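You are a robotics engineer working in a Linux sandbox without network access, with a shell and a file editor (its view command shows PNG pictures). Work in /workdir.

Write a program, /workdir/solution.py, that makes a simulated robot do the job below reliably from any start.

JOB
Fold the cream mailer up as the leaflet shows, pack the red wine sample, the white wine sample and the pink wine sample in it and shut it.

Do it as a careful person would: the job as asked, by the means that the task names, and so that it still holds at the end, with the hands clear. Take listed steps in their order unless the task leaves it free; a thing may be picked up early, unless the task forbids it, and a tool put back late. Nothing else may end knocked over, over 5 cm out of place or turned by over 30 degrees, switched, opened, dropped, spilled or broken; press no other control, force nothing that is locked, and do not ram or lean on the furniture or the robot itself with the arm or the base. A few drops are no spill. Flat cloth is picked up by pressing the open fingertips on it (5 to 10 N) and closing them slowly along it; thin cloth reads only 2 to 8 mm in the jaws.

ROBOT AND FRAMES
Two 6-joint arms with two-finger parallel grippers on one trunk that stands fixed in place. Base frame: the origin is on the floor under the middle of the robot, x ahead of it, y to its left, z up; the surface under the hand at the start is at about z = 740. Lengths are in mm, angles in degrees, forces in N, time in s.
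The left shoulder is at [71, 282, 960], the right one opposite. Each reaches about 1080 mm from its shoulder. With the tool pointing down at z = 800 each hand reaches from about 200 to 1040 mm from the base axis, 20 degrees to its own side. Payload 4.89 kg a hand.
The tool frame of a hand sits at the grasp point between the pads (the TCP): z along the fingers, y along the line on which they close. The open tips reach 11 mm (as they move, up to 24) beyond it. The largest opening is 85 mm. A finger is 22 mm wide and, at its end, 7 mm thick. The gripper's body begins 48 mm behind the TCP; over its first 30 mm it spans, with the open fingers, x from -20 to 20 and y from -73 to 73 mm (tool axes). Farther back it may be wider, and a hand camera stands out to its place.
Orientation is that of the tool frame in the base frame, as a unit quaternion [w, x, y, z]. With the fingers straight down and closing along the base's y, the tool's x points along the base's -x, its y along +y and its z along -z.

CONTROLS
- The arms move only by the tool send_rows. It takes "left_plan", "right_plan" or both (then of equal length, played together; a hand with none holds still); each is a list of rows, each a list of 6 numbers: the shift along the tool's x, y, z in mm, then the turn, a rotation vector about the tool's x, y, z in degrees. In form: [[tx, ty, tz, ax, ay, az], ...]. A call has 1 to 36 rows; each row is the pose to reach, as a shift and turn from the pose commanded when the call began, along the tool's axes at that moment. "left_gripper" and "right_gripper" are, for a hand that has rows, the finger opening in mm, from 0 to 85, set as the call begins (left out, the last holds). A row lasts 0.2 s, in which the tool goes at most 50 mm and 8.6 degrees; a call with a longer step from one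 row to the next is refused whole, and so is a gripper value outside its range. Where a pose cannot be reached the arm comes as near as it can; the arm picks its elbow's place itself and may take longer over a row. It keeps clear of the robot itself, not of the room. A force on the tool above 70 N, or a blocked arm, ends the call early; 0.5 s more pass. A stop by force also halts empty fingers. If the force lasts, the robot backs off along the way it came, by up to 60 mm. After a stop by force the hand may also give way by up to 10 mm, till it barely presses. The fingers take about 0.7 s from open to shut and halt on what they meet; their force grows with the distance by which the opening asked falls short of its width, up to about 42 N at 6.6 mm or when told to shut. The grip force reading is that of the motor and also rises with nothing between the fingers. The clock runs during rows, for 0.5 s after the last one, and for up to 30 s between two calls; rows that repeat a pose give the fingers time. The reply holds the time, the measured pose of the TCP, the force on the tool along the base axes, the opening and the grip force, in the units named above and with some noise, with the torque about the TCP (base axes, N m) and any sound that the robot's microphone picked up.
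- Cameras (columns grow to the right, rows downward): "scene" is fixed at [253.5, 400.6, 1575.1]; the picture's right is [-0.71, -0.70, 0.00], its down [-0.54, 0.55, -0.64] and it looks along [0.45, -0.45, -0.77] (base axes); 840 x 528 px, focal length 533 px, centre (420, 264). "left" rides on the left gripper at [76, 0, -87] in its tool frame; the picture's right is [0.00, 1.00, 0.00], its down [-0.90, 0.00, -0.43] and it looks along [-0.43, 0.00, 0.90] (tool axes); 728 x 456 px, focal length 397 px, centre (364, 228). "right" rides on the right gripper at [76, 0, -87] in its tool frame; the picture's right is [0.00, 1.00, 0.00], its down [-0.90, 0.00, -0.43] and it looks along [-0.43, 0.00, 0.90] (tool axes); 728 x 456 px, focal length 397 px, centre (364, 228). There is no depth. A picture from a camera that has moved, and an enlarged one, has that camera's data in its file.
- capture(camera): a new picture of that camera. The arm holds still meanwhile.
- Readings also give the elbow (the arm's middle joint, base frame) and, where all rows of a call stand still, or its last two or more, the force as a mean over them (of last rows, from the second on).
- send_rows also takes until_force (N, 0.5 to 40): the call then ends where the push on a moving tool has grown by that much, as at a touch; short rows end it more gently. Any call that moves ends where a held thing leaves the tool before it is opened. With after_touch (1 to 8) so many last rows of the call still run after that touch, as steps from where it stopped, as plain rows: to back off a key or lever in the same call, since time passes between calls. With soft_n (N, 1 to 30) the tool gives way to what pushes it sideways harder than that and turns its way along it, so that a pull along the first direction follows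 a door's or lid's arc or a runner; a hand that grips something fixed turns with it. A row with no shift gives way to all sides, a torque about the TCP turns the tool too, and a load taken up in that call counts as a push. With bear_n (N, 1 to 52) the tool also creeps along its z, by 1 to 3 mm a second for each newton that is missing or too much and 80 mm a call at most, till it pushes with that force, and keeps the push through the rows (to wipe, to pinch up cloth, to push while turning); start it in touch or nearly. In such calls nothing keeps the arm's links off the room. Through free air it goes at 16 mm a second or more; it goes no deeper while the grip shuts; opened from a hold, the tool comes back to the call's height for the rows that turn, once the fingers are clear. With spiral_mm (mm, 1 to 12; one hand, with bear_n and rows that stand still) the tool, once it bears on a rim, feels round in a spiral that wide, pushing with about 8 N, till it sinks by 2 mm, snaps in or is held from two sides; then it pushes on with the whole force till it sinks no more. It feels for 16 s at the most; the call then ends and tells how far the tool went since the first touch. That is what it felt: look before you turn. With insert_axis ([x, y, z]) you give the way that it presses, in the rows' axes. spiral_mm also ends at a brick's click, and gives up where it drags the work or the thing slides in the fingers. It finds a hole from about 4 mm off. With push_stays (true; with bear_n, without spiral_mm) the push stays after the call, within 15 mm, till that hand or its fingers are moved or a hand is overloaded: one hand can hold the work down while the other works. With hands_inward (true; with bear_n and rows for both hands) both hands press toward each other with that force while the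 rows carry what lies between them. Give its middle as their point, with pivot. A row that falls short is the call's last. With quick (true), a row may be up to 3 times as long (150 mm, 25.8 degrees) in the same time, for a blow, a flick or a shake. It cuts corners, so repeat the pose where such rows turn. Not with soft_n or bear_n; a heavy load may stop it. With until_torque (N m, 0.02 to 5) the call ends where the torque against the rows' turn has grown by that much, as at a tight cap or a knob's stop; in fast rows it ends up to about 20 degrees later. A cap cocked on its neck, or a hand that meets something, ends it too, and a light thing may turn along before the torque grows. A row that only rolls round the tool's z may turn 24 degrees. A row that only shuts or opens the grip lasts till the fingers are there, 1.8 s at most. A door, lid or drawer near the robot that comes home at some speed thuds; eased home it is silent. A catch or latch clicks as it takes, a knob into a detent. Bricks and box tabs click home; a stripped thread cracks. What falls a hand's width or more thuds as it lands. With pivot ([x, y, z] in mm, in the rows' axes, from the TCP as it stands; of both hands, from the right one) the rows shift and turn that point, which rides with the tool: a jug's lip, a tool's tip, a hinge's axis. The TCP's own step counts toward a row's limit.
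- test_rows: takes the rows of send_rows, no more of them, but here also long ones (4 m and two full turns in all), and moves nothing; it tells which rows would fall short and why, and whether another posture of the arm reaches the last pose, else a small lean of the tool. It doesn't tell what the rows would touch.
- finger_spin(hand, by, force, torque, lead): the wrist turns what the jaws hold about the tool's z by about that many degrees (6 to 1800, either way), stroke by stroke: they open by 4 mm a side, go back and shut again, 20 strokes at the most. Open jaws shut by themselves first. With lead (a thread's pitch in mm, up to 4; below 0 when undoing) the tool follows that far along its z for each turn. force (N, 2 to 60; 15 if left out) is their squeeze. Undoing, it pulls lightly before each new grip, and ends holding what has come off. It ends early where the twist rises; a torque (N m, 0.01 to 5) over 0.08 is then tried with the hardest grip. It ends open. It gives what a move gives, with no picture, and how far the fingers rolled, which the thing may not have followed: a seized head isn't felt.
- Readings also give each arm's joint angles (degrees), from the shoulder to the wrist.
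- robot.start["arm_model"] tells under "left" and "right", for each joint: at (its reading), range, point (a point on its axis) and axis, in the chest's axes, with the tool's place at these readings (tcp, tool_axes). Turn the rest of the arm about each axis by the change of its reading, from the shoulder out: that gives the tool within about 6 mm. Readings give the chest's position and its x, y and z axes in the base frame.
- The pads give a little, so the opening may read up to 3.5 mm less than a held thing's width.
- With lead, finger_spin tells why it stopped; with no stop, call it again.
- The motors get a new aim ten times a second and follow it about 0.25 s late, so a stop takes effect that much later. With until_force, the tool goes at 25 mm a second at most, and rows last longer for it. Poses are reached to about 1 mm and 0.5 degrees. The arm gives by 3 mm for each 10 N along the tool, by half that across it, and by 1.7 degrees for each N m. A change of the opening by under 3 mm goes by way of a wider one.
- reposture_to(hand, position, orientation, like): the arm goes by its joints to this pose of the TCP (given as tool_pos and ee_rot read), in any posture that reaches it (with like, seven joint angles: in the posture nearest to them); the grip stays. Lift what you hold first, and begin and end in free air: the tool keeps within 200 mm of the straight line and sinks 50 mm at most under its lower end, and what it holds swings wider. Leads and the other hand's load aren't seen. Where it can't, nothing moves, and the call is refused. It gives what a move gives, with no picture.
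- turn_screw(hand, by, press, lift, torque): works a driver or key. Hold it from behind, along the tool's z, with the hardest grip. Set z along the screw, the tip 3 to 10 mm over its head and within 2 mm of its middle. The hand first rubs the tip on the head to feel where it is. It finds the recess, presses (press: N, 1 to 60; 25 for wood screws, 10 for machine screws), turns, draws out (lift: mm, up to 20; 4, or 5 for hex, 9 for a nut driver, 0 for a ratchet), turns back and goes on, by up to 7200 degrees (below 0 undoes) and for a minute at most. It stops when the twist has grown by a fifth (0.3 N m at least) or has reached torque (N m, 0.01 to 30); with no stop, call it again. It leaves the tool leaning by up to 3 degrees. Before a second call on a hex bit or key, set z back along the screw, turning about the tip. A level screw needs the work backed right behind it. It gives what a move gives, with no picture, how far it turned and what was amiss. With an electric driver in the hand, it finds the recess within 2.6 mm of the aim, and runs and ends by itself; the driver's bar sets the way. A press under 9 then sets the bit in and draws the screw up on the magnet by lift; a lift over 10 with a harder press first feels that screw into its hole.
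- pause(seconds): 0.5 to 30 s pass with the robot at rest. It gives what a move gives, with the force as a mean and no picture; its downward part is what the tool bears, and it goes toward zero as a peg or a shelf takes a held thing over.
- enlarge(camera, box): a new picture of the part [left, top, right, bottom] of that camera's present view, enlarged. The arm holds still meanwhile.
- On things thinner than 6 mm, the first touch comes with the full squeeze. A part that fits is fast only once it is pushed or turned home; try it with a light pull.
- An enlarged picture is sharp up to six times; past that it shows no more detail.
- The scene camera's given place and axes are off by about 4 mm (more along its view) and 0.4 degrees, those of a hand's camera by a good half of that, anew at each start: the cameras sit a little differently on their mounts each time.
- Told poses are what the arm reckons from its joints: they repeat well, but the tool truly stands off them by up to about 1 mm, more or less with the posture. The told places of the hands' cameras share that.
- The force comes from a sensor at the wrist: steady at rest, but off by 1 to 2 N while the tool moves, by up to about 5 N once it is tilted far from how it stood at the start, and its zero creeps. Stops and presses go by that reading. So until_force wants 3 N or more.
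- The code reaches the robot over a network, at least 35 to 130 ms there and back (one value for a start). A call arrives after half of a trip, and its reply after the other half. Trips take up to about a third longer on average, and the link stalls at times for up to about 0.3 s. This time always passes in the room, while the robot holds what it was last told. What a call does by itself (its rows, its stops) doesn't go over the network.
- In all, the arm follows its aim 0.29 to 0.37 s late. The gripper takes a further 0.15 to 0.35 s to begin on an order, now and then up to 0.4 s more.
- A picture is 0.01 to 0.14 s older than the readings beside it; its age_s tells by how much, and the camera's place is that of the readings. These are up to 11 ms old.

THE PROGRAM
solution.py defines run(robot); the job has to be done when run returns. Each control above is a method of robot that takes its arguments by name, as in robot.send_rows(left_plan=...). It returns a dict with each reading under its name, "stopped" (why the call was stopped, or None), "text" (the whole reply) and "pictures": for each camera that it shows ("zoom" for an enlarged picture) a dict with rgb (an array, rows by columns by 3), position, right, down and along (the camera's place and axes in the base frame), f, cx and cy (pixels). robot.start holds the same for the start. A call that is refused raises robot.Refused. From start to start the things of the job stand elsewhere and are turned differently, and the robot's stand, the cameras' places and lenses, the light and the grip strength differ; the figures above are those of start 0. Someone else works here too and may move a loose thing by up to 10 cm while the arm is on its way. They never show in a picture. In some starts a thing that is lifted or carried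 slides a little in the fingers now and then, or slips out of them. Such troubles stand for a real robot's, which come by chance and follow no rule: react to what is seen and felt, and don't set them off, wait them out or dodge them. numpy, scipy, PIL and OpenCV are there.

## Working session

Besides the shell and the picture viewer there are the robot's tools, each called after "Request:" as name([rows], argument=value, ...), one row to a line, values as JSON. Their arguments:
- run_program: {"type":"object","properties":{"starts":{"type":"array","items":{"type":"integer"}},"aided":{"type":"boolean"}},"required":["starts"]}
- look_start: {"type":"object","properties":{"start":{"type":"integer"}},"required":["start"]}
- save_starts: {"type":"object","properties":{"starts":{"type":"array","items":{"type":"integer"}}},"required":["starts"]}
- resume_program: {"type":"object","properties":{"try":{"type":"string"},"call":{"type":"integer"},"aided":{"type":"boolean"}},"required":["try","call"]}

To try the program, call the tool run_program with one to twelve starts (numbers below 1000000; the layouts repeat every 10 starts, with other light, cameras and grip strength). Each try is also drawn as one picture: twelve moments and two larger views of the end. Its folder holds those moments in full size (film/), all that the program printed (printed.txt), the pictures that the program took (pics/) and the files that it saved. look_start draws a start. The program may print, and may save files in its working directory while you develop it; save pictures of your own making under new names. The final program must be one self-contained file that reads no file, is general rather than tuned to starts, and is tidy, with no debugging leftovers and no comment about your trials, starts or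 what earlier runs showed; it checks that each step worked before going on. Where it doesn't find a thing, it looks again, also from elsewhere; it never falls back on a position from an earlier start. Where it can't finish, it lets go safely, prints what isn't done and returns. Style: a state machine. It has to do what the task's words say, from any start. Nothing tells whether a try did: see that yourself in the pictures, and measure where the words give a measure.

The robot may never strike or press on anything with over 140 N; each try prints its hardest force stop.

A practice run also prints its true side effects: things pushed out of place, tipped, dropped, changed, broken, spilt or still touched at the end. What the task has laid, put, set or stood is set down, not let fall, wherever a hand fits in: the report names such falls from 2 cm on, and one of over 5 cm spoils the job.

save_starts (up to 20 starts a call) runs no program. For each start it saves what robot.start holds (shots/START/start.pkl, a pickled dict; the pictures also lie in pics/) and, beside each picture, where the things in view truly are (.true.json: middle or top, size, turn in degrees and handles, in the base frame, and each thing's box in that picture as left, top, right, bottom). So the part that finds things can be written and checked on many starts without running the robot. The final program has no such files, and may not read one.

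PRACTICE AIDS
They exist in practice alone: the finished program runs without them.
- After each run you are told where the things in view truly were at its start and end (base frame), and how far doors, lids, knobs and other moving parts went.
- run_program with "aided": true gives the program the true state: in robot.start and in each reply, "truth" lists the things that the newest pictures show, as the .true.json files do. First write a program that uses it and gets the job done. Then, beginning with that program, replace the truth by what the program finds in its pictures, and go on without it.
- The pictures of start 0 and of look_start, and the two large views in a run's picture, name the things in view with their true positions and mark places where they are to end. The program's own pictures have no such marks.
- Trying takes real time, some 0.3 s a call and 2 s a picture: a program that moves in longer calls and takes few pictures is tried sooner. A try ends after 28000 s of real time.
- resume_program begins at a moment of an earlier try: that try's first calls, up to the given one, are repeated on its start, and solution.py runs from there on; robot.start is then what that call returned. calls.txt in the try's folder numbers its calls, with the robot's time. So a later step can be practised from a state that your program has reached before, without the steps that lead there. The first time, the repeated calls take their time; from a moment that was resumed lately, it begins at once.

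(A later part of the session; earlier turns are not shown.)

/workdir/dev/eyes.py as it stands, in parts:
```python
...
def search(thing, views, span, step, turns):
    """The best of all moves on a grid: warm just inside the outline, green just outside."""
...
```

Request:
run_program(starts=[11,12,14,16,17,18], aided=true)

```text
start 11: the program ran to its end; ended at 559 s after 350 calls; force stops 0; side effects: wm red is still touched; picture: runs/036_start11/film.png
truly, at the start (base frame, mm): cream mailer middle [736.0, -151.0, 741.0], turned -91.0 degrees; red wine sample middle [775.0, 181.0, 748.0], turned 91.0 degrees; cream mailer inside top [740.0, -152.0, 743.0], turned -91.0 degrees; white wine sample middle [949.0, 209.0, 748.0], turned -85.0 degrees; pink wine sample middle [802.0, -472.0, 748.0], turned -6.0 degrees; cream mailer right front ear middle [644.0, -276.0, 741.0], turned to -0.0 degrees (shut 90.0, open 0.0); cream mailer right outer wall middle [733.0, -287.0, 741.0], turned to -0.0 degrees (shut 90.0, open 0.0); cream mailer right wall top middle [733.0, -323.0, 741.0], turned to 0.0 degrees (shut 90.0, open 0.0); cream mailer front wall middle [645.0, -150.0, 741.0], turned to 0.0 degrees (shut 90.0, open 0.0); cream mailer right inner wall middle [732.0, -359.0, 741.0], turned to 0.0 degrees (shut 90.0, open 0.0); cream mailer left inner wall middle [739.0, 56.0, 741.0], turned to 0.0 degrees (shut 90.0, open 0.0); cream mailer left front ear middle [648.0, -24.0, 741.0], turned to -0.0 degrees (shut 90.0, open 0.0); cream mailer left wall top middle [738.0, 20.0, 741.0], turned to 0.0 degrees (shut 90.0, open 0.0); cream mailer right back ear middle [823.0, -279.0, 741.0], turned to 0.0 degrees (shut 90.0, open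 0.0); cream mailer left outer wall middle [738.0, -15.0, 741.0], turned to -0.0 degrees (shut 90.0, open 0.0); cream mailer back wall middle [827.0, -153.0, 741.0], turned to -0.0 degrees (shut 90.0, open 0.0)
truly, at the end (base frame, mm): cream mailer middle [692.0, -50.0, 741.0], turned -90.0 degrees; red wine sample middle [700.0, 191.0, 773.0], turned 90.0 degrees; cream mailer inside top [696.0, -50.0, 743.0], turned -90.0 degrees; white wine sample middle [949.0, 209.0, 748.0], turned -85.0 degrees; pink wine sample middle [802.0, -472.0, 748.0], turned -6.0 degrees; cream mailer left outer wall middle [691.0, 54.0, 774.0], turned to 89.5 degrees (shut 90.0, open 0.0); cream mailer left wall top middle [691.0, 51.0, 807.0], turned to 83.3 degrees (shut 90.0, open 0.0); cream mailer left back ear middle [727.0, 51.0, 775.0], turned to 89.5 degrees (shut 90.0, open 0.0); cream mailer left inner wall middle [691.0, 47.0, 775.0], turned to 96.1 degrees (shut 90.0, open 0.0); cream mailer left front ear middle [655.0, 50.0, 775.0], turned to 89.5 degrees (shut 90.0, open 0.0); cream mailer left lid wing middle [763.0, 67.0, 863.0], turned to 0.0 degrees (shut 90.0, open 0.0); cream mailer tuck flap middle [774.0, -49.0, 948.0], turned to -0.0 degrees (shut 90.0, open 0.0); cream mailer right lid wing middle [765.0, -165.0, 863.0], turned to 1.2 degrees (shut 90.0, open 0.0); cream mailer back wall middle [754.0, -49.0, 774.0], turned to 83.6 degrees (shut 90.0, open 0.0); cream mailer front wall middle [630.0, -50.0, 774.0], turned to 83.6 degrees (shut 90.0, open 0.0); cream mailer lid middle [764.0, -49.0, 863.0], turned to -0.3 degrees (shut 90.0, open 0.0)
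truly, parts that move: cream mailer right front ear turns from 90 (shut) to 0 (open) degrees: -0 at the start, -2.1 to 159.3 on the way, 89.5 at the end; cream mailer right outer wall turns from 90 (shut) to 0 (open) degrees: -0 at the start, -0 to 92.8 on the way, 89.6 at the end; cream mailer right wall top turns from 90 (shut) to 0 (open) degrees: 0 at the start, 0 to 91.2 on the way, 82.9 at the end; cream mailer front wall turns from 90 (shut) to 0 (open) degrees: 0 at the start, 0 to 135.6 on the way, 83.6 at the end; cream mailer right inner wall turns from 90 (shut) to 0 (open) degrees: 0 at the start, 0 to 108.2 on the way, 96.5 at the end; cream mailer left inner wall turns from 90 (shut) to 0 (open) degrees: 0 at the start, 0 to 110.2 on the way, 96.1 at the end; cream mailer left front ear turns from 90 (shut) to 0 (open) degrees: -0 at the start, -2.1 to 160.8 on the way, 89.5 at the end; cream mailer left wall top turns from 90 (shut) to 0 (open) degrees: 0 at the start, 0 to 97.8 on the way, 83.3 at the end
#178 t=339 !! SETBACK a move was stopped: stopped in row 6 (left hand): the held thing left the tool; the commanded pose is now the measured one ['lay', 'move', 'play']
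fetch_bottle: a move was stopped: stopped in row 6 (left hand): the held thing left the tool; the commanded pose is now the measured one
#205 t=373 !! SETBACK the mailer has been moved ['lay', 'confirm']
fetch_bottle: the mailer has been moved
#234 t=412 !! SETBACK the mailer has been moved ['lay', 'confirm']
fetch_bottle: the mailer has been moved
#263 t=451 !! SETBACK the mailer has been moved ['lay', 'confirm']
fetch_bottle: the mailer has been moved
#292 t=487 !! SETBACK the mailer has been moved ['lay', 'confirm']
fetch_bottle: the mailer has been moved
#321 t=523 !! SETBACK the mailer has been moved ['lay', 'confirm']
fetch_bottle: the mailer has been moved
#350 t=559 !! SETBACK the mailer has been moved ['lay', 'confirm']

start 12: the program ran to its end; ended at 166 s after 95 calls; force stops 0; side effects: none; picture: runs/036_start12/film.png
truly, at the start (base frame, mm): cream mailer middle [756.0, 189.0, 741.0], turned -65.0 degrees; red wine sample middle [732.0, 491.0, 748.0], turned 166.0 degrees; cream mailer inside top [760.0, 191.0, 743.0], turned -65.0 degrees; white wine sample middle [895.0, 527.0, 748.0], turned -65.0 degrees; pink wine sample middle [846.0, -189.0, 748.0], turned -47.0 degrees; cream mailer left inner wall middle [668.0, 376.0, 741.0], turned to 0.0 degrees (shut 90.0, open 0.0); cream mailer left wall top middle [683.0, 344.0, 741.0], turned to 0.0 degrees (shut 90.0, open 0.0); cream mailer right front ear middle [729.0, 37.0, 741.0], turned to -0.0 degrees (shut 90.0, open 0.0); cream mailer left front ear middle [621.0, 265.0, 741.0], turned to -0.0 degrees (shut 90.0, open 0.0); cream mailer left outer wall middle [698.0, 312.0, 741.0], turned to -0.0 degrees (shut 90.0, open 0.0); cream mailer front wall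 middle [674.0, 150.0, 741.0], turned to 0.0 degrees (shut 90.0, open 0.0); cream mailer left back ear middle [784.0, 341.0, 741.0], turned to 0.0 degrees (shut 90.0, open 0.0); cream mailer right outer wall middle [814.0, 66.0, 741.0], turned to -0.0 degrees (shut 90.0, open 0.0); cream mailer right wall top middle [829.0, 33.0, 741.0], turned to 0.0 degrees (shut 90.0, open 0.0); cream mailer right inner wall middle [844.0, 2.0, 741.0], turned to 0.0 degrees (shut 90.0, open 0.0)
truly, at the end (base frame, mm): cream mailer middle [635.0, 52.0, 741.0], turned -90.0 degrees; red wine sample middle [692.0, 584.0, 748.0], turned 90.0 degrees; cream mailer inside top [639.0, 52.0, 743.0], turned -90.0 degrees; white wine sample middle [895.0, 527.0, 748.0], turned -65.0 degrees; pink wine sample middle [846.0, -332.0, 748.0], turned -90.0 degrees; cream mailer back wall middle [709.0, 52.0, 771.0], turned to 63.1 degrees (shut 90.0, open 0.0); cream mailer left front ear middle [546.0, 178.0, 742.0], turned to 0.0 degrees (shut 90.0, open 0.0); cream mailer front wall middle [545.0, 52.0, 742.0], turned to 1.1 degrees (shut 90.0, open 0.0); cream mailer right back ear middle [708.0, -74.0, 769.0], turned to -0.5 degrees (shut 90.0, open 0.0); cream mailer right outer wall middle [635.0, -84.0, 742.0], turned to 0.1 degrees (shut 90.0, open 0.0); cream mailer lid middle [749.0, 52.0, 850.0], turned to 0.1 degrees (shut 90.0, open 0.0); cream mailer right lid wing middle [748.0, -64.0, 851.0], turned to 1.4 degrees (shut 90.0, open 0.0); cream mailer right wall top middle [635.0, -120.0, 742.0], turned to 0.0 degrees (shut 90.0, open 0.0); cream mailer right front ear middle [546.0, -74.0, 742.0], turned to 0.0 degrees (shut 90.0, open 0.0); cream mailer left back ear middle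 [709.0, 178.0, 769.0], turned to -1.3 degrees (shut 90.0, open 0.0); cream mailer left outer wall middle [636.0, 188.0, 742.0], turned to 0.2 degrees (shut 90.0, open 0.0)
truly, parts that move: cream mailer left inner wall turns from 90 (shut) to 0 (open) degrees: 0 at the start, 0 to 0 on the way, 0 at the end; cream mailer left wall top turns from 90 (shut) to 0 (open) degrees: 0 at the start, 0 to 0 on the way, 0 at the end; cream mailer right front ear turns from 90 (shut) to 0 (open) degrees: -0 at the start, -0 to 0.1 on the way, 0 at the end; cream mailer left front ear turns from 90 (shut) to 0 (open) degrees: -0 at the start, -0 to -0 on the way, 0 at the end; cream mailer left outer wall turns from 90 (shut) to 0 (open) degrees: -0 at the start, -0 to 2.5 on the way, 0.2 at the end; cream mailer front wall turns from 90 (shut) to 0 (open) degrees: 0 at the start, 0 to 7.1 on the way, 1.1 at the end; cream mailer left back ear turns from 90 (shut) to 0 (open) degrees: 0 at the start, -1.7 to 0.1 on the way, -1.3 at the end; cream mailer right outer wall turns from 90 (shut) to 0 (open) degrees: -0 at the start, -0 to 2.7 on the way, 0.1 at the end
#87 t=157 !! SETBACK a pose was out of reach ['front_wall', 'move', 'play']
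raise_front_wall: a pose was out of reach
raise_front_wall: a pose was out of reach
raise_front_wall: a pose was out of reach
raise_front_wall: a pose was out of reach
raise_front_wall: a pose was out of reach
raise_front_wall: a pose was out of reach
Not done: raise front wall, and the steps after it.
The hands are not clear: a pose was out of reach

start 14: the program ran to its end; ended at 748 s after 404 calls; force stops 0; side effects: none; picture: runs/036_start14/film.png
truly, at the start (base frame, mm): cream mailer middle [766.0, 79.0, 741.0], turned -130.0 degrees; red wine sample middle [706.0, 307.0, 748.0], turned -44.0 degrees; cream mailer inside top [769.0, 77.0, 743.0], turned -130.0 degrees; white wine sample middle [865.0, 364.0, 748.0], turned 134.0 degrees; pink wine sample middle [812.0, -312.0, 748.0], turned 143.0 degrees; cream mailer right inner wall middle [633.0, -80.0, 741.0], turned to 0.0 degrees (shut 90.0, open 0.0); cream mailer right wall top middle [656.0, -53.0, 741.0], turned to -0.0 degrees (shut 90.0, open 0.0); cream mailer right outer wall middle [679.0, -25.0, 741.0], turned to -0.0 degrees (shut 90.0, open 0.0); cream mailer right back ear middle [754.0, -75.0, 741.0], turned to 0.0 degrees (shut 90.0, open 0.0); cream mailer right lid wing middle [830.0, -126.0, 741.0], turned to 0.0 degrees (shut 90.0, open 0.0); cream mailer right front ear middle [616.0, 40.0, 741.0], turned to -0.0 degrees (shut 90.0, open 0.0); cream mailer left front ear middle [778.0, 233.0, 741.0], turned to -0.0 degrees (shut 90.0, open 0.0); cream mailer front wall middle [696.0, 137.0, 741.0], turned to 0.0 degrees (shut 90.0, open 0.0); cream mailer back wall middle [836.0, 21.0, 741.0], turned to -0.0 degrees (shut 90.0, open 0.0);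 cream mailer lid middle [904.0, -36.0, 741.0], turned to -0.0 degrees (shut 90.0, open 0.0); cream mailer tuck flap middle [970.0, -91.0, 741.0], turned to -0.0 degrees (shut 90.0, open 0.0)
truly, at the end (base frame, mm): cream mailer right wall top middle [707.0, -82.0, 807.0], turned to 84.0 degrees (shut 90.0, open 0.0); cream mailer left wall top middle [714.0, 119.0, 807.0], turned to 84.2 degrees (shut 90.0, open 0.0); cream mailer right lid wing middle [708.0, -74.0, 781.0], turned to 89.1 degrees (shut 90.0, open 0.0); cream mailer left lid wing middle [715.0, 111.0, 781.0], turned to 89.1 degrees (shut 90.0, open 0.0); cream mailer right outer wall middle [706.0, -85.0, 774.0], turned to 89.6 degrees (shut 90.0, open 0.0); cream mailer right inner wall middle [707.0, -78.0, 775.0], turned to 95.3 degrees (shut 90.0, open 0.0); cream mailer left outer wall middle [714.0, 122.0, 774.0], turned to 89.6 degrees (shut 90.0, open 0.0); cream mailer left inner wall middle [713.0, 115.0, 775.0], turned to 95.1 degrees (shut 90.0, open 0.0); cream mailer lid middle [712.0, 18.0, 805.0], turned to 91.2 degrees (shut 90.0, open 0.0); cream mailer tuck flap middle [655.0, 20.0, 775.0], turned to 88.4 degrees (shut 90.0, open 0.0); cream mailer front wall middle [652.0, 21.0, 774.0], turned to 90.2 degrees (shut 90.0, open 0.0); cream mailer back wall middle [768.0, 16.0, 774.0], turned to 90.1 degrees (shut 90.0, open 0.0)
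truly, parts that move: cream mailer right inner wall turns from 90 (shut) to 0 (open) degrees: 0 at the start, 0 to 108.7 on the way, 95.3 at the end; cream mailer right wall top turns from 90 (shut) to 0 (open) degrees: -0 at the start, -0 to 99.2 on the way, 84 at the end; cream mailer right outer wall turns from 90 (shut) to 0 (open) degrees: -0 at the start, -0 to 93.6 on the way, 89.6 at the end; cream mailer right back ear turns from 90 (shut) to 0 (open) degrees: 0 at the start, -0.9 to 156.3 on the way, 89.5 at the end; cream mailer right lid wing turns from 90 (shut) to 0 (open) degrees: 0 at the start, 0 to 168.3 on the way, 89.1 at the end; cream mailer right front ear turns from 90 (shut) to 0 (open) degrees: -0 at the start, -3.9 to 160 on the way, 89.5 at the end; cream mailer left front ear turns from 90 (shut) to 0 (open) degrees: -0 at the start, -3.9 to 158.4 on the way, 89.5 at the end; cream mailer front wall turns from 90 (shut) to 0 (open) degrees: 0 at the start, 0 to 136.7 on the way, 90.2 at the end
#319 t=596 !! SETBACK the lid does not stay shut []
shut_lid: the lid does not stay shut
#336 t=627 !! SETBACK the lid does not stay shut []
shut_lid: the lid does not stay shut
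#353 t=656 !! SETBACK the lid does not stay shut []
shut_lid: the lid does not stay shut
#370 t=686 !! SETBACK the lid does not stay shut []
shut_lid: the lid does not stay shut
#387 t=715 !! SETBACK the lid does not stay shut []
shut_lid: the lid does not stay shut
#404 t=748 !! SETBACK the lid does not stay shut []
shut_lid: the lid does not stay shut
Not done: shut lid, and the steps after it.

start 16: the program ran to its end; ended at 417 s after 218 calls; force stops 0; side effects: none; picture: runs/036_start16/film.png
truly, at the start (base frame, mm): cream mailer middle [754.0, 69.0, 741.0], turned -52.0 degrees; red wine sample middle [709.0, 401.0, 748.0], turned -114.0 degrees; cream mailer inside top [757.0, 72.0, 743.0], turned -52.0 degrees; white wine sample middle [888.0, 410.0, 748.0], turned -69.0 degrees; pink wine sample middle [749.0, -397.0, 748.0], turned 177.0 degrees; cream mailer left inner wall middle [626.0, 232.0, 741.0], turned to 0.0 degrees (shut 90.0, open 0.0); cream mailer left wall top middle [647.0, 204.0, 741.0], turned to -0.0 degrees (shut 90.0, open 0.0); cream mailer left front ear middle [605.0, 113.0, 741.0], turned to -0.0 degrees (shut 90.0, open 0.0); cream mailer left outer wall middle [670.0, 176.0, 741.0], turned to -0.0 degrees (shut 90.0, open 0.0); cream mailer front wall middle [683.0, 13.0, 741.0], turned to 0.0 degrees (shut 90.0, open 0.0); cream mailer right front ear middle [761.0, -85.0, 741.0], turned to -0.0 degrees (shut 90.0, open 0.0); cream mailer left back ear middle [746.0, 224.0, 741.0], turned to 0.0 degrees (shut 90.0, open 0.0); cream mailer right outer wall middle [838.0, -38.0, 741.0], turned to -0.0 degrees (shut 90.0, open 0.0); cream mailer right wall top middle [860.0, -66.0, 741.0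], turned to 0.0 degrees (shut 90.0, open 0.0); cream mailer right inner wall middle [882.0, -94.0, 741.0], turned to 0.0 degrees (shut 90.0, open 0.0); cream mailer left lid wing middle [824.0, 272.0, 741.0], turned to 0.0 degrees (shut 90.0, open 0.0)
truly, at the end (base frame, mm): cream mailer middle [694.0, 24.0, 741.0], turned -92.0 degrees; red wine sample middle [709.0, 401.0, 748.0], turned -114.0 degrees; cream mailer inside top [698.0, 24.0, 743.0], turned -92.0 degrees; white wine sample middle [888.0, 410.0, 748.0], turned -69.0 degrees; pink wine sample middle [749.0, -397.0, 748.0], turned 177.0 degrees; cream mailer right lid wing middle [759.0, -95.0, 863.0], turned to 0.1 degrees (shut 90.0, open 0.0); cream mailer left lid wing middle [767.0, 137.0, 863.0], turned to 0.1 degrees (shut 90.0, open 0.0); cream mailer tuck flap middle [770.0, 21.0, 948.0], turned to 0.0 degrees (shut 90.0, open 0.0); cream mailer left inner wall middle [698.0, 140.0, 810.0], turned to 69.6 degrees (shut 90.0, open 0.0); cream mailer right wall top middle [691.0, -77.0, 806.0], turned to 93.1 degrees (shut 90.0, open 0.0); cream mailer left wall top middle [699.0, 170.0, 794.0], turned to 38.4 degrees (shut 90.0, open 0.0); cream mailer lid middle [763.0, 21.0, 863.0], turned to -0.5 degrees (shut 90.0, open 0.0); cream mailer left front ear middle [663.0, 128.0, 775.0], turned to 82.7 degrees (shut 90.0, open 0.0); cream mailer right front ear middle [656.0, -75.0, 775.0], turned to 89.5 degrees (shut 90.0, open 0.0); cream mailer right outer wall middle [691.0, -80.0, 774.0], turned to 89.5 degrees (shut 90.0, open 0.0); cream mailer right inner wall middle [691.0, -73.0, 774.0], turned to 86.3 degrees (shut 90.0, open 0.0)
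truly, parts that move: cream mailer left inner wall turns from 90 (shut) to 0 (open) degrees: 0 at the start, 0 to 118.1 on the way, 69.6 at the end; cream mailer left wall top turns from 90 (shut) to 0 (open) degrees: -0 at the start, -0 to 73.8 on the way, 38.4 at the end; cream mailer left front ear turns from 90 (shut) to 0 (open) degrees: -0 at the start, -3.5 to 160.1 on the way, 82.7 at the end; cream mailer left outer wall turns from 90 (shut) to 0 (open) degrees: -0 at the start, -0 to 93.9 on the way, 48.9 at the end; cream mailer front wall turns from 90 (shut) to 0 (open) degrees: 0 at the start, 0 to 136.5 on the way, 83.9 at the end; cream mailer right front ear turns from 90 (shut) to 0 (open) degrees: -0 at the start, -3.5 to 159.7 on the way, 89.5 at the end; cream mailer left back ear turns from 90 (shut) to 0 (open) degrees: 0 at the start, -0.2 to 156.6 on the way, 82.7 at the end; cream mailer right outer wall turns from 90 (shut) to 0 (open) degrees: -0 at the start, -0 to 91.8 on the way, 89.5 at the end
#160 t=325 !! SETBACK the side walls were not felt under the fingers ['seat_walls']
seat_tabs: the side walls were not felt under the fingers
#174 t=351 !! SETBACK a side wall has come undone []
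seat_tabs: a side wall has come undone
#185 t=368 !! SETBACK a side wall has come undone []
seat_tabs: a side wall has come undone
#196 t=384 !! SETBACK a side wall has come undone []
seat_tabs: a side wall has come undone
#207 t=400 !! SETBACK a side wall has come undone []
seat_tabs: a side wall has come undone
#218 t=417 !! SETBACK a side wall has come undone []
seat_tabs: a side wall has come undone
Not done: seat tabs, and the steps after it.

start 17: the program ran to its end; ended at 409 s after 222 calls; force stops 0; side effects: none; picture: runs/036_start17/film.png
truly, at the start (base frame, mm): cream mailer middle [740.0, -12.0, 741.0], turned -75.0 degrees; red wine sample middle [933.0, 243.0, 748.0], turned 167.0 degrees; cream mailer inside top [744.0, -11.0, 743.0], turned -75.0 degrees; white wine sample middle [753.0, 427.0, 748.0], turned 102.0 degrees; pink wine sample middle [780.0, -322.0, 748.0], turned -84.0 degrees; cream mailer right front ear middle [685.0, -156.0, 741.0], turned to -0.0 degrees (shut 90.0, open 0.0); cream mailer front wall middle [652.0, -35.0, 741.0], turned to 0.0 degrees (shut 90.0, open 0.0); cream mailer right outer wall middle [774.0, -143.0, 741.0], turned to -0.0 degrees (shut 90.0, open 0.0); cream mailer right wall top middle [783.0, -178.0, 741.0], turned to 0.0 degrees (shut 90.0, open 0.0); cream mailer left inner wall middle [687.0, 189.0, 741.0], turned to 0.0 degrees (shut 90.0, open 0.0); cream mailer right inner wall middle [792.0, -212.0, 741.0], turned to 0.0 degrees (shut 90.0, open 0.0); cream mailer left wall top middle [696.0, 155.0, 741.0], turned to 0.0 degrees (shut 90.0, open 0.0); cream mailer left front ear middle [621.0, 88.0, 741.0], turned to -0.0 degrees (shut 90.0, open 0.0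); cream mailer left outer wall middle [705.0, 120.0, 741.0], turned to -0.0 degrees (shut 90.0, open 0.0); cream mailer right back ear middle [858.0, -111.0, 741.0], turned to 0.0 degrees (shut 90.0, open 0.0); cream mailer left back ear middle [795.0, 133.0, 741.0], turned to 0.0 degrees (shut 90.0, open 0.0)
truly, at the end (base frame, mm): cream mailer middle [693.0, -21.0, 741.0], turned -88.0 degrees; red wine sample middle [933.0, 243.0, 748.0], turned 167.0 degrees; cream mailer inside top [697.0, -21.0, 743.0], turned -88.0 degrees; white wine sample middle [753.0, 427.0, 748.0], turned 102.0 degrees; pink wine sample middle [788.0, -404.0, 748.0], turned -90.0 degrees; cream mailer left lid wing middle [758.0, 97.0, 863.0], turned to 0.0 degrees (shut 90.0, open 0.0); cream mailer right lid wing middle [767.0, -135.0, 863.0], turned to 1.2 degrees (shut 90.0, open 0.0); cream mailer tuck flap middle [771.0, -18.0, 948.0], turned to -0.0 degrees (shut 90.0, open 0.0); cream mailer left inner wall middle [688.0, 96.0, 810.0], turned to 66.5 degrees (shut 90.0, open 0.0); cream mailer right wall top middle [697.0, -122.0, 807.0], turned to 90.4 degrees (shut 90.0, open 0.0); cream mailer left wall top middle [687.0, 125.0, 794.0], turned to 41.5 degrees (shut 90.0, open 0.0); cream mailer lid middle [763.0, -19.0, 863.0], turned to -0.5 degrees (shut 90.0, open 0.0); cream mailer right front ear middle [662.0, -123.0, 775.0], turned to 89.5 degrees (shut 90.0, open 0.0); cream mailer left front ear middle [653.0, 80.0, 775.0], turned to 82.4 degrees (shut 90.0, open 0.0); cream mailer right outer wall middle [697.0, -125.0, 774.0], turned to 89.5 degrees (shut 90.0, open 0.0); cream mailer right inner wall middle [697.0, -118.0, 774.0], turned to 89.0 degrees (shut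 90.0, open 0.0)
truly, parts that move: cream mailer right front ear turns from 90 (shut) to 0 (open) degrees: -0 at the start, -2.1 to 162.7 on the way, 89.5 at the end; cream mailer front wall turns from 90 (shut) to 0 (open) degrees: 0 at the start, 0 to 135.6 on the way, 86.4 at the end; cream mailer right outer wall turns from 90 (shut) to 0 (open) degrees: -0 at the start, -0 to 93.6 on the way, 89.5 at the end; cream mailer right wall top turns from 90 (shut) to 0 (open) degrees: 0 at the start, 0 to 99 on the way, 90.4 at the end; cream mailer left inner wall turns from 90 (shut) to 0 (open) degrees: 0 at the start, 0 to 111.7 on the way, 66.5 at the end; cream mailer right inner wall turns from 90 (shut) to 0 (open) degrees: 0 at the start, 0 to 108.5 on the way, 89 at the end; cream mailer left wall top turns from 90 (shut) to 0 (open) degrees: 0 at the start, 0 to 74.9 on the way, 41.5 at the end; cream mailer left front ear turns from 90 (shut) to 0 (open) degrees: -0 at the start, -2.1 to 160.4 on the way, 82.4 at the end
#160 t=316 !! SETBACK the side walls were not felt under the fingers ['seat_walls']
seat_tabs: the side walls were not felt under the fingers
#178 t=344 !! SETBACK a side wall has come undone []
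seat_tabs: a side wall has come undone
#189 t=360 !! SETBACK a side wall has come undone []
seat_tabs: a side wall has come undone
#200 t=376 !! SETBACK a side wall has come undone []
seat_tabs: a side wall has come undone
#211 t=393 !! SETBACK a side wall has come undone []
seat_tabs: a side wall has come undone
#222 t=409 !! SETBACK a side wall has come undone []
seat_tabs: a side wall has come undone
Not done: seat tabs, and the steps after it.

start 18: the program ran to its end; ended at 699 s after 368 calls; force stops 0; side effects: none; picture: runs/036_start18/film.png
truly, at the start (base frame, mm): cream mailer middle [724.0, -12.0, 741.0], turned -71.0 degrees; red wine sample middle [803.0, 294.0, 748.0], turned 35.0 degrees; cream mailer inside top [728.0, -11.0, 743.0], turned -71.0 degrees; white wine sample middle [664.0, 323.0, 748.0], turned -63.0 degrees; pink wine sample middle [703.0, -400.0, 748.0], turned 3.0 degrees; cream mailer left inner wall middle [657.0, 184.0, 741.0], turned to 0.0 degrees (shut 90.0, open 0.0); cream mailer right front ear middle [681.0, -160.0, 741.0], turned to -0.0 degrees (shut 90.0, open 0.0); cream mailer left wall top middle [668.0, 150.0, 741.0], turned to 0.0 degrees (shut 90.0, open 0.0); cream mailer left outer wall middle [680.0, 117.0, 741.0], turned to -0.0 degrees (shut 90.0, open 0.0); cream mailer right inner wall middle [792.0, -208.0, 741.0], turned to 0.0 degrees (shut 90.0, open 0.0); cream mailer right wall top middle [780.0, -174.0, 741.0], turned to 0.0 degrees (shut 90.0, open 0.0); cream mailer right outer wall middle [769.0, -141.0, 741.0], turned to -0.0 degrees (shut 90.0, open 0.0); cream mailer left front ear middle [598.0, 78.0, 741.0], turned to -0.0 degrees (shut 90.0, open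 0.0); cream mailer front wall middle [638.0, -42.0, 741.0], turned to 0.0 degrees (shut 90.0, open 0.0); cream mailer left back ear middle [768.0, 136.0, 741.0], turned to 0.0 degrees (shut 90.0, open 0.0); cream mailer left lid wing middle [857.0, 157.0, 741.0], turned to 0.0 degrees (shut 90.0, open 0.0)
truly, at the end (base frame, mm): cream mailer middle [670.0, 1.0, 741.0], turned -90.0 degrees; red wine sample middle [670.0, -62.0, 751.0], turned 93.0 degrees; white wine sample middle [666.0, 66.0, 751.0], turned -89.0 degrees; pink wine sample middle [672.0, 3.0, 751.0], turned 90.0 degrees; cream mailer left wall top middle [669.0, 101.0, 807.0], turned to 87.2 degrees (shut 90.0, open 0.0); cream mailer right wall top middle [670.0, -99.0, 807.0], turned to 87.7 degrees (shut 90.0, open 0.0); cream mailer left lid wing middle [672.0, 92.0, 792.0], turned to 93.5 degrees (shut 90.0, open 0.0); cream mailer right lid wing middle [672.0, -90.0, 792.0], turned to 91.8 degrees (shut 90.0, open 0.0); cream mailer left outer wall middle [669.0, 105.0, 774.0], turned to 89.5 degrees (shut 90.0, open 0.0); cream mailer right outer wall middle [670.0, -102.0, 774.0], turned to 89.5 degrees (shut 90.0, open 0.0); cream mailer left front ear middle [635.0, 101.0, 774.0], turned to 89.5 degrees (shut 90.0, open 0.0); cream mailer right front ear middle [635.0, -99.0, 774.0], turned to 89.5 degrees (shut 90.0, open 0.0); cream mailer left inner wall middle [669.0, 98.0, 775.0], turned to 92.2 degrees (shut 90.0, open 0.0); cream mailer lid middle [676.0, 1.0, 816.0], turned to 84.3 degrees (shut 90.0, open 0.0); cream mailer tuck flap middle [617.0, 1.0, 796.0], turned to 91.8 degrees (shut 90.0, open 0.0); cream mailer front wall middle [609.0, 1.0, 774.0], turned to 86.4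 degrees (shut 90.0, open 0.0)
truly, parts that move: cream mailer left inner wall turns from 90 (shut) to 0 (open) degrees: 0 at the start, 0 to 108.4 on the way, 92.2 at the end; cream mailer right front ear turns from 90 (shut) to 0 (open) degrees: -0 at the start, -3.2 to 161.3 on the way, 89.5 at the end; cream mailer left wall top turns from 90 (shut) to 0 (open) degrees: 0 at the start, 0 to 99.3 on the way, 87.2 at the end; cream mailer left outer wall turns from 90 (shut) to 0 (open) degrees: -0 at the start, -0 to 92.8 on the way, 89.5 at the end; cream mailer right inner wall turns from 90 (shut) to 0 (open) degrees: 0 at the start, 0 to 108.7 on the way, 91.7 at the end; cream mailer right wall top turns from 90 (shut) to 0 (open) degrees: 0 at the start, 0 to 99.3 on the way, 87.7 at the end; cream mailer right outer wall turns from 90 (shut) to 0 (open) degrees: -0 at the start, -0 to 93.3 on the way, 89.5 at the end; cream mailer left front ear turns from 90 (shut) to 0 (open) degrees: -0 at the start, -3.2 to 160.7 on the way, 89.5 at the end
#268 t=507 !! SETBACK the left wing is not folded in []
fold_wings: the left wing is not folded in
#283 t=533 !! SETBACK the left wing is not folded in []
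fold_wings: the left wing is not folded in
#298 t=560 !! SETBACK the left wing is not folded in []
fold_wings: the left wing is not folded in
#325 t=612 !! SETBACK the right wing is not folded in []
fold_wings: the right wing is not folded in
The mailer is folded, packed and shut.
```

```bash
cd /workdir/dev; python3 sm.py 036 | cut -c1-200 | grep -v "^  "; for s in 16 14; do grep -E " (stand_walls|roll_wall|lock_wall|carry_box|seat_walls|roll_inner_walls) " ../runs/036_start$s/trace.txt | head -29 | cut -c1-150 | awk 'NR>7' | sed 's/ t=[0-9]*//; s/  */ /g'; echo; done
```

```text
036_start11 Fmax (30, '46press') clicks 4 maxerr 3.2  bw=84/84 fw=84/84 lid=0/-0 lw=0/0 lwt=88/83 rw=0/1 rwt=88/83 tf=0/-0
036_start12 Fmax (31, '76back_wall') clicks 0 maxerr 1.3  bw=64/63 lid=0/0
036_start14 Fmax (32, '74back_wall') clicks 4 maxerr 3.3 red(67.3 5.4 11. -2) white(-66.7 6.5 11. 0) pink(0.3 2.5 11. 0) bw=88/90 fw=89/90 lid=85/91 lw=87/89 lwt=88/84 rw=87/89 rwt=88/84 tf=90/88
036_start16 Fmax (30, '46back_wall') clicks 2 maxerr 1.9  bw=85/84 fw=90/84 lid=0/-0 lw=0/0 lwt=88/38 rw=0/0 rwt=88/93 tf=0/0
036_start17 Fmax (31, '46press') clicks 2 maxerr 2.7  bw=85/83 fw=86/86 lid=0/-0 lw=0/0 lwt=88/42 rw=0/1 rwt=88/90 tf=0/-0
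036_start18 Fmax (30, '61back_wall') clicks 4 maxerr 2.4 red(65.1 5.9 11. 3) white(-62.9 3.6 11. 1) pink(0.1 6.2 11. 0) bw=84/86 fw=88/86 lid=96/84 lw=75/94 lwt=88/87 rw=87/92 rwt=88/88 tf=82/92
#133 stand_walls | l[-189.1 -33. 310. ] F[ 0.8 -0.7 -0.9] g0.0 | r*[99.5 0.5 54.9] F[1.5 0.1 6.3] g28.4 
#134 stand_walls | l[-189.1 -33. 310. ] F[ 0.9 -0.6 -0.8] g0.0 | r*[98. 0.9 51.9] F[1.5 0.7 5.5] g17.6 
#135 roll_wall | l*[-221.6 -0.3 32.1] F[ 1.6 -0.5 -2. ] g52.4 | r[97.9 0.9 51.9] F[-0. 0.3 5.8] g17.6 
#136 roll_wall | l*[-83.4 0.1 70.2] F[-0.8 1.1 2.5] g52.4 | r[97.9 0.8 51.8] F[0.3 0.4 4.8] g17.6 
#137 roll_wall | l*[-82.8 -0.1 28.1] F[ 0.8 -0.4 1.8] g52.4 | r[97.9 0.6 52.4] F[ 1. -0.3 6.9] g17.6 
#138 lock_wall | l*[-83.2 -0.3 21.9] F[1.3 0. 0.1] g44.9 | r[98.1 0.9 53.3] F[ 0.3 -0.5 3. ] g17.6 ['stopped in row 3 (left hand): the held
#139 lock_wall | l*[-82.7 0. 21.7] F[-0.5 -0.4 1.3] g44.9 | r*[98. 0.6 52.6] F[-0.4 0.2 8.5] g17.2 
#140 lock_wall | l*[-86.2 0.3 14.5] F[1.2 0.1 1.1] g36.3 | r[98.2 0.6 52.6] F[-0.1 -0. 9.3] g17.2 
#141 lock_wall | l*[-89.6 0.3 10.1] F[-0.2 0.5 0.2] g28.4 | r[98.2 0.6 52.6] F[ 0.5 -0.2 9.1] g17.2 
#142 lock_wall | l*[-93.5 -0.4 8.7] F[ 1.7 -0.7 -1.1] g18.7 | r[98.4 0.6 52.5] F[ 0.5 -0.5 8.8] g17.2 
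#143 lock_wall | l*[-99.7 -0.2 8.5] F[2.3 0. 0.1] g9.2 | r[98.4 0.7 52.4] F[0.5 0.3 8.8] g17.2 
#144 roll_inner_walls | l[-100.1 -0.1 8.5] F[ 0.7 -0.4 -0.1] g9.2 | r*[189.4 -10.4 188.6] F[ 0. 0. -0.4] g17.2 
#147 roll_wall | l[-99.8 -2.3 8.5] F[ 0.4 -0.4 -0.1] g9.2 | r*[221.4 -0.1 30.6] F[-1.3 0.2 3.7] g51.9 
#148 roll_wall | l[-99.7 -2.3 8.4] F[-0.2 -0.3 -0.5] g9.2 | r*[83.3 -0.2 68.6] F[0.7 0.3 1.8] g51.9 
#149 roll_wall | l[-99.6 -2.2 8.4] F[ 0.7 -0.3 -0.1] g9.2 | r*[83. 0.2 27.9] F[-0.1 -0.2 2.7] g52.4 
#150 lock_wall | l[-100.2 -2.3 8.4] F[-2.1 -0.1 -0.1] g9.2 | r*[82.7 -0.1 21.1] F[3.1 0.2 4.1] g44.0 
#151 lock_wall | l[-100.4 -2.4 8.5] F[-3.5 0.2 0. ] g9.2 | r*[87.2 0.1 14.7] F[4.3 0.3 4.8] g34.1 
#152 lock_wall | l[-100.3 -2.3 8.4] F[-3.4 -0.3 0.2] g9.2 | r*[90. -0.3 8. ] F[3.8 0.6 0.6] g29.3 ['stopped in row 3 (right hand): the h
#153 lock_wall | l*[-100.3 -2.2 9.2] F[-6.7 -0.1 0.1] g9.2 | r*[89.9 0.4 10. ] F[ 6.4 -0.6 -0.3] g29.3 
#154 lock_wall | l[-100.4 -2.2 8.9] F[-6.4 0.3 0.1] g9.2 | r*[94.3 0.6 9.1] F[5.7 0. 0.3] g21.1 
#155 lock_wall | l[-100. -2.2 9.2] F[-5.3 0.3 0. ] g9.2 | r*[100.5 0.2 9.3] F[5.2 0.3 0.4] g9.2 
#156 carry_box | l*[-99.1 47.4 9.6] F[-5.4 0.1 -0.6] g9.2 | r*[101.5 53. 8.8] F[ 5. -0.5 0.5] g9.2 

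#161 stand_walls | l[-189.2 -33.4 310.1] F[-1.8 -0.2 -0.1] g0.0 | r*[100. 1. 54.6] F[-0.5 0.6 5.2] g29.1 
#162 stand_walls | l[-189.2 -33.5 310.2] F[-3. -0. 0.1] g0.0 | r*[98.1 1.2 51.7] F[1.2 0.4 6.7] g16.4 
#163 roll_wall | l*[-221.1 -0.3 32.1] F[-5.4 1.2 1. ] g52.5 | r[98.1 1.2 51.9] F[-0.8 -0. 5.7] g16.4 
#164 roll_wall | l*[-83.2 0.4 70. ] F[-1.3 0.8 2.5] g52.5 | r[98.2 1.2 51.9] F[-0.6 0.4 4.9] g16.4 
#165 roll_wall | l*[-82.7 0.2 28.8] F[-0.4 -0.2 3. ] g52.5 | r[98.3 1.3 51.9] F[0.1 0.2 5.4] g16.4 
#166 lock_wall | l*[-81.3 -0.6 21.6] F[ 0.4 -0.4 1.8] g44.7 | r[98.2 1.3 51.9] F[0.1 0.6 5.4] g16.4 
#167 lock_wall | l*[-85.3 -0.1 14.2] F[0.2 0.7 2.7] g35.9 | r[98.2 1.2 51.9] F[0.1 0.3 5.4] g16.4 
#168 lock_wall | l*[-88.4 0.1 12.1] F[-0.4 -0. 5. ] g28.9 | r[98.2 1.1 52.1] F[ 0.3 -0.1 6.1] g16.4 
#169 lock_wall | l*[-92.8 0.2 12.1] F[-1.7 -0.2 7.6] g21.6 | r[97.8 0.6 51.6] F[-0.1 0.4 6.2] g16.9 
#170 lock_wall | l*[-98.5 0.3 12. ] F[2.4 2.3 7. ] g9.1 | r[98.4 0.8 51.3] F[-0.5 0.4 5.1] g17.9 
#171 roll_inner_walls | l[-98.8 0.2 12. ] F[0.9 0.8 7.7] g9.1 | r*[190.3 -9.3 189.5] F[-0.9 0.7 0.1] g17.2 
#174 roll_wall | l[-96.8 -1.4 12. ] F[ 0.7 -0.5 8.7] g9.1 | r*[221.1 0.2 31.3] F[-0.9 1.2 -0.2] g52.5 
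#175 roll_wall | l[-96.9 -1.3 12. ] F[-0.8 -1.1 9.3] g9.1 | r*[83.4 0.5 69.5] F[0.1 1.3 2. ] g52.5 
#176 roll_wall | l[-96.8 -1.3 12. ] F[-1.9 -1.6 9.2] g9.1 | r*[83.3 0.3 28.9] F[-0.4 0.5 2.8] g52.5 
#177 lock_wall | l[-97.7 -1.5 11.9] F[-3. -0.4 9.8] g9.1 | r*[84.9 0.9 23.7] F[ 6.2 -1. 6.3] g44.5 
#178 lock_wall | l[-99. -1.3 11.8] F[-7. -0.1 10.7] g9.1 | r*[87.3 0.6 14.8] F[3.6 0.4 4. ] g36.9 
#179 lock_wall | l[-99. -1.3 11.8] F[-7.1 -1. 10.5] g9.1 | r*[91.3 0.5 12.8] F[ 6.6 -0.2 8.3] g28.9 
#180 lock_wall | l[-98.9 -1.3 11.8] F[-6.9 0.4 7.8] g9.1 | r*[94.2 0.6 12.9] F[ 6.6 -2. 10. ] g23.7 
#181 lock_wall | l[-98.3 -1.3 11.8] F[-5.4 0.1 7.5] g9.1 | r*[101.6 0.7 12.4] F[ 6.3 -1.2 10.5] g9.1 
#182 carry_box | l*[-93.9 47.8 12. ] F[-7.9 -2.1 7.1] g9.1 | r*[106. 53.9 12.4] F[ 4.7 -3.3 10.4] g9.1 
#183 seat_walls | l*[-97.4 -0.1 9.5] F[-1.3 0. 1.2] g29.9 | r*[98.1 0.9 9.2] F[-0.1 0.2 0.7] g30.4 
#184 seat_walls | l*[-97.7 -0.4 84.9] F[-1. -0.4 1. ] g29.9 | r*[98. 0.6 84.3] F[-0.3 0.4 0.2] g30.4 
```

```bash
cd /workdir/dev; python3 - <<'E'
import glob,re
for d in sorted(glob.glob('/workdir/runs/029*')+glob.glob('/workdir/runs/036*')):
    o=d.split('/')[-1]+': '; pre=''
    for l in open(d+'/trace.txt'):
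        if ' lock_wall ' in l:
            m=re.search(r'([lr])\*\[([^\]]*)\] F\[([^\]]*)\] g(\S+)',l if l.count('*')==1 else l[l.index(pre+'*'):])
            if m.group(1)!=pre: o+='\n    '+m.group(1)+' '
            pre=m.group(1)
            o+=f"g{float(m.group(4)):.0f} h{m.group(2).split()[2]} F{m.group(3).split()[2]}{' STOP' if 'stopped' in l else ''}{' CLICK' if 'click' in l else ''} | "
    print(o, 'slips', sum('left the tool' in l and ('lay' in l or 'move_aside' in l or 'pick' in l) for l in open(d+'/trace.txt')))
E
grep -h "stopped" ../runs/036_start1[67]/trace.txt | cut -c1-24,110-330 | head
```

```text
029_start0: 
    l g44 h21.5 F2.6 | g36 h13.9 F1.1 | g29 h10.9 F1.8 | g22 h11.3 F6.9 | g9 h11.1 F6.8 | 
    r g44 h22.8 F3.9 | g34 h16.6 F1.4 STOP | g35 h15.2 F2.9 | g28 h13.9 F9.7 | g23 h14.6 F12.3 | g9 h14. F10.7 |  slips 0
029_start3: 
    l g44 h22.1 F3.1 | g36 h14.7 F0.6 | g28 h11.8 F4.2 | g24 h12. F6.9 | g9 h12.3 F7. | 
    r g46 h23.3 F6. | g37 h16.5 F5.7 | g28 h12.1 F1. STOP | g29 h11.9 F4.8 | g23 h10.8 F6.1 | g10 h10.8 F5.4 |  slips 4
029_start5: 
    l g45 h20.8 F3.8 | g36 h13.3 F0.7 | g28 h8.5 F-0.3 STOP | g28 h9.8 F0.3 | g21 h10.4 F2.9 | g9 h10.5 F5.7 | 
    r g44 h25.2 F3. | g36 h17.4 F0.1 | g28 h14.4 F3.3 | g22 h14.5 F5.4 | g9 h14.4 F5.4 |  slips 0
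029_start9: 
    l g45 h21.4 F3.2 | g36 h13.7 F0.2 | g31 h9.8 F-0.1 STOP | g28 h9.5 F-0.8 | g20 h9.3 F-0.5 | g9 h9. F-0.1 | 
    r g44 h25.5 F3.7 | g37 h18.1 F1.5 | g28 h15.4 F4.9 | g23 h15.1 F6.5 | g9 h15.2 F5.8 |  slips 0
036_start11: 
    l g44 h22.7 F1.6 | g36 h15.2 F1.4 | g29 h11.9 F3.1 | g22 h12.4 F4.8 | g9 h12.6 F6.9 | 
    r g44 h23.1 F6.1 | g37 h16.3 F0.1 STOP | g37 h15.3 F1.2 | g29 h12.7 F5.2 | g22 h11.9 F5.4 | g10 h11.7 F7.5 |  slips 2
036_start12:  slips 0
036_start14: 
    l g45 h21.6 F1.8 | g36 h14.2 F2.7 | g29 h12.1 F5. | g22 h12.1 F7.6 | g9 h12. F7. | 
    r g44 h23.7 F6.3 | g37 h14.8 F4. | g29 h12.8 F8.3 | g24 h12.9 F10. | g9 h12.4 F10.5 |  slips 0
036_start16: 
    l g45 h21.9 F0.1 STOP | g45 h21.7 F1.3 | g36 h14.5 F1.1 | g28 h10.1 F0.2 | g19 h8.7 F-1.1 | g9 h8.5 F0.1 | 
    r g44 h21.1 F4.1 | g34 h14.7 F4.8 | g29 h8. F0.6 STOP | g29 h10. F-0.3 | g21 h9.1 F0.3 | g9 h9.3 F0.4 |  slips 0
036_start17: 
    l g45 h21.5 F2.1 | g36 h15. F2.6 | g27 h10.6 F2.8 | g17 h9.8 F1.9 | g9 h9.8 F2.2 | 
    r g44 h21.6 F2.9 | g35 h14.1 F0.3 | g29 h10.9 F3.8 | g23 h11.4 F6.8 | g10 h11.3 F7.6 |  slips 0
036_start18: 
    l g44 h22.4 F3.3 | g37 h14.6 F1.7 | g29 h11.7 F4.9 | g24 h12.2 F6.9 | g9 h12.1 F4.8 | 
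    r g45 h22.8 F5.6 | g37 h13.5 F1.5 | g27 h11. F5.2 | g24 h9.7 F3.2 | g9 h9.8 F4.5 |  slips 0
#18 t=30 feel_table | l*0.0 ["stopped in row 6 (left hand): the force on the tool changed by as much as was asked; the commanded pose now lies on the row's line, as far along as th"]
#29 t=46 feel_table | l*] g0.0 ["stopped in row 5 (left hand): the force on the tool changed by as much as was asked; the commanded pose now lies on the row's line, as far along as th"]
#30 t=47 feel_table | l[0.0 ["stopped in row 6 (right hand): the force on the tool changed by as much as was asked; the commanded pose now lies on the row's line, as far along as t"]
#40 t=70 unpress | l[ -31 ['stopped in row 2 (right hand): the held thing left the tool; the commanded pose is now the measured one']
#49 t=96 unpress | l*[-5'stopped in row 2 (left hand): the held thing left the tool; the commanded pose is now the measured one']
#62 t=123 unpress | l[-1['stopped in row 2 (right hand): the held thing left the tool; the commanded pose is now the measured one']
#78 t=158 unpress | l[-1.8 ['stopped in row 2 (right hand): the held thing left the tool; the commanded pose is now the measured one']
#94 t=195 unpress | l*[-.0 ['stopped in row 2 (left hand): the held thing left the tool; the commanded pose is now the measured one']
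#107 t=221 unpress | l*[0.0 ['stopped in row 2 (left hand): the held thing left the tool; the commanded pose is now the measured one']
#120 t=247 unpress | l[-5.2 ['stopped in row 2 (right hand): the held thing left the tool; the commanded pose is now the measured one']
```

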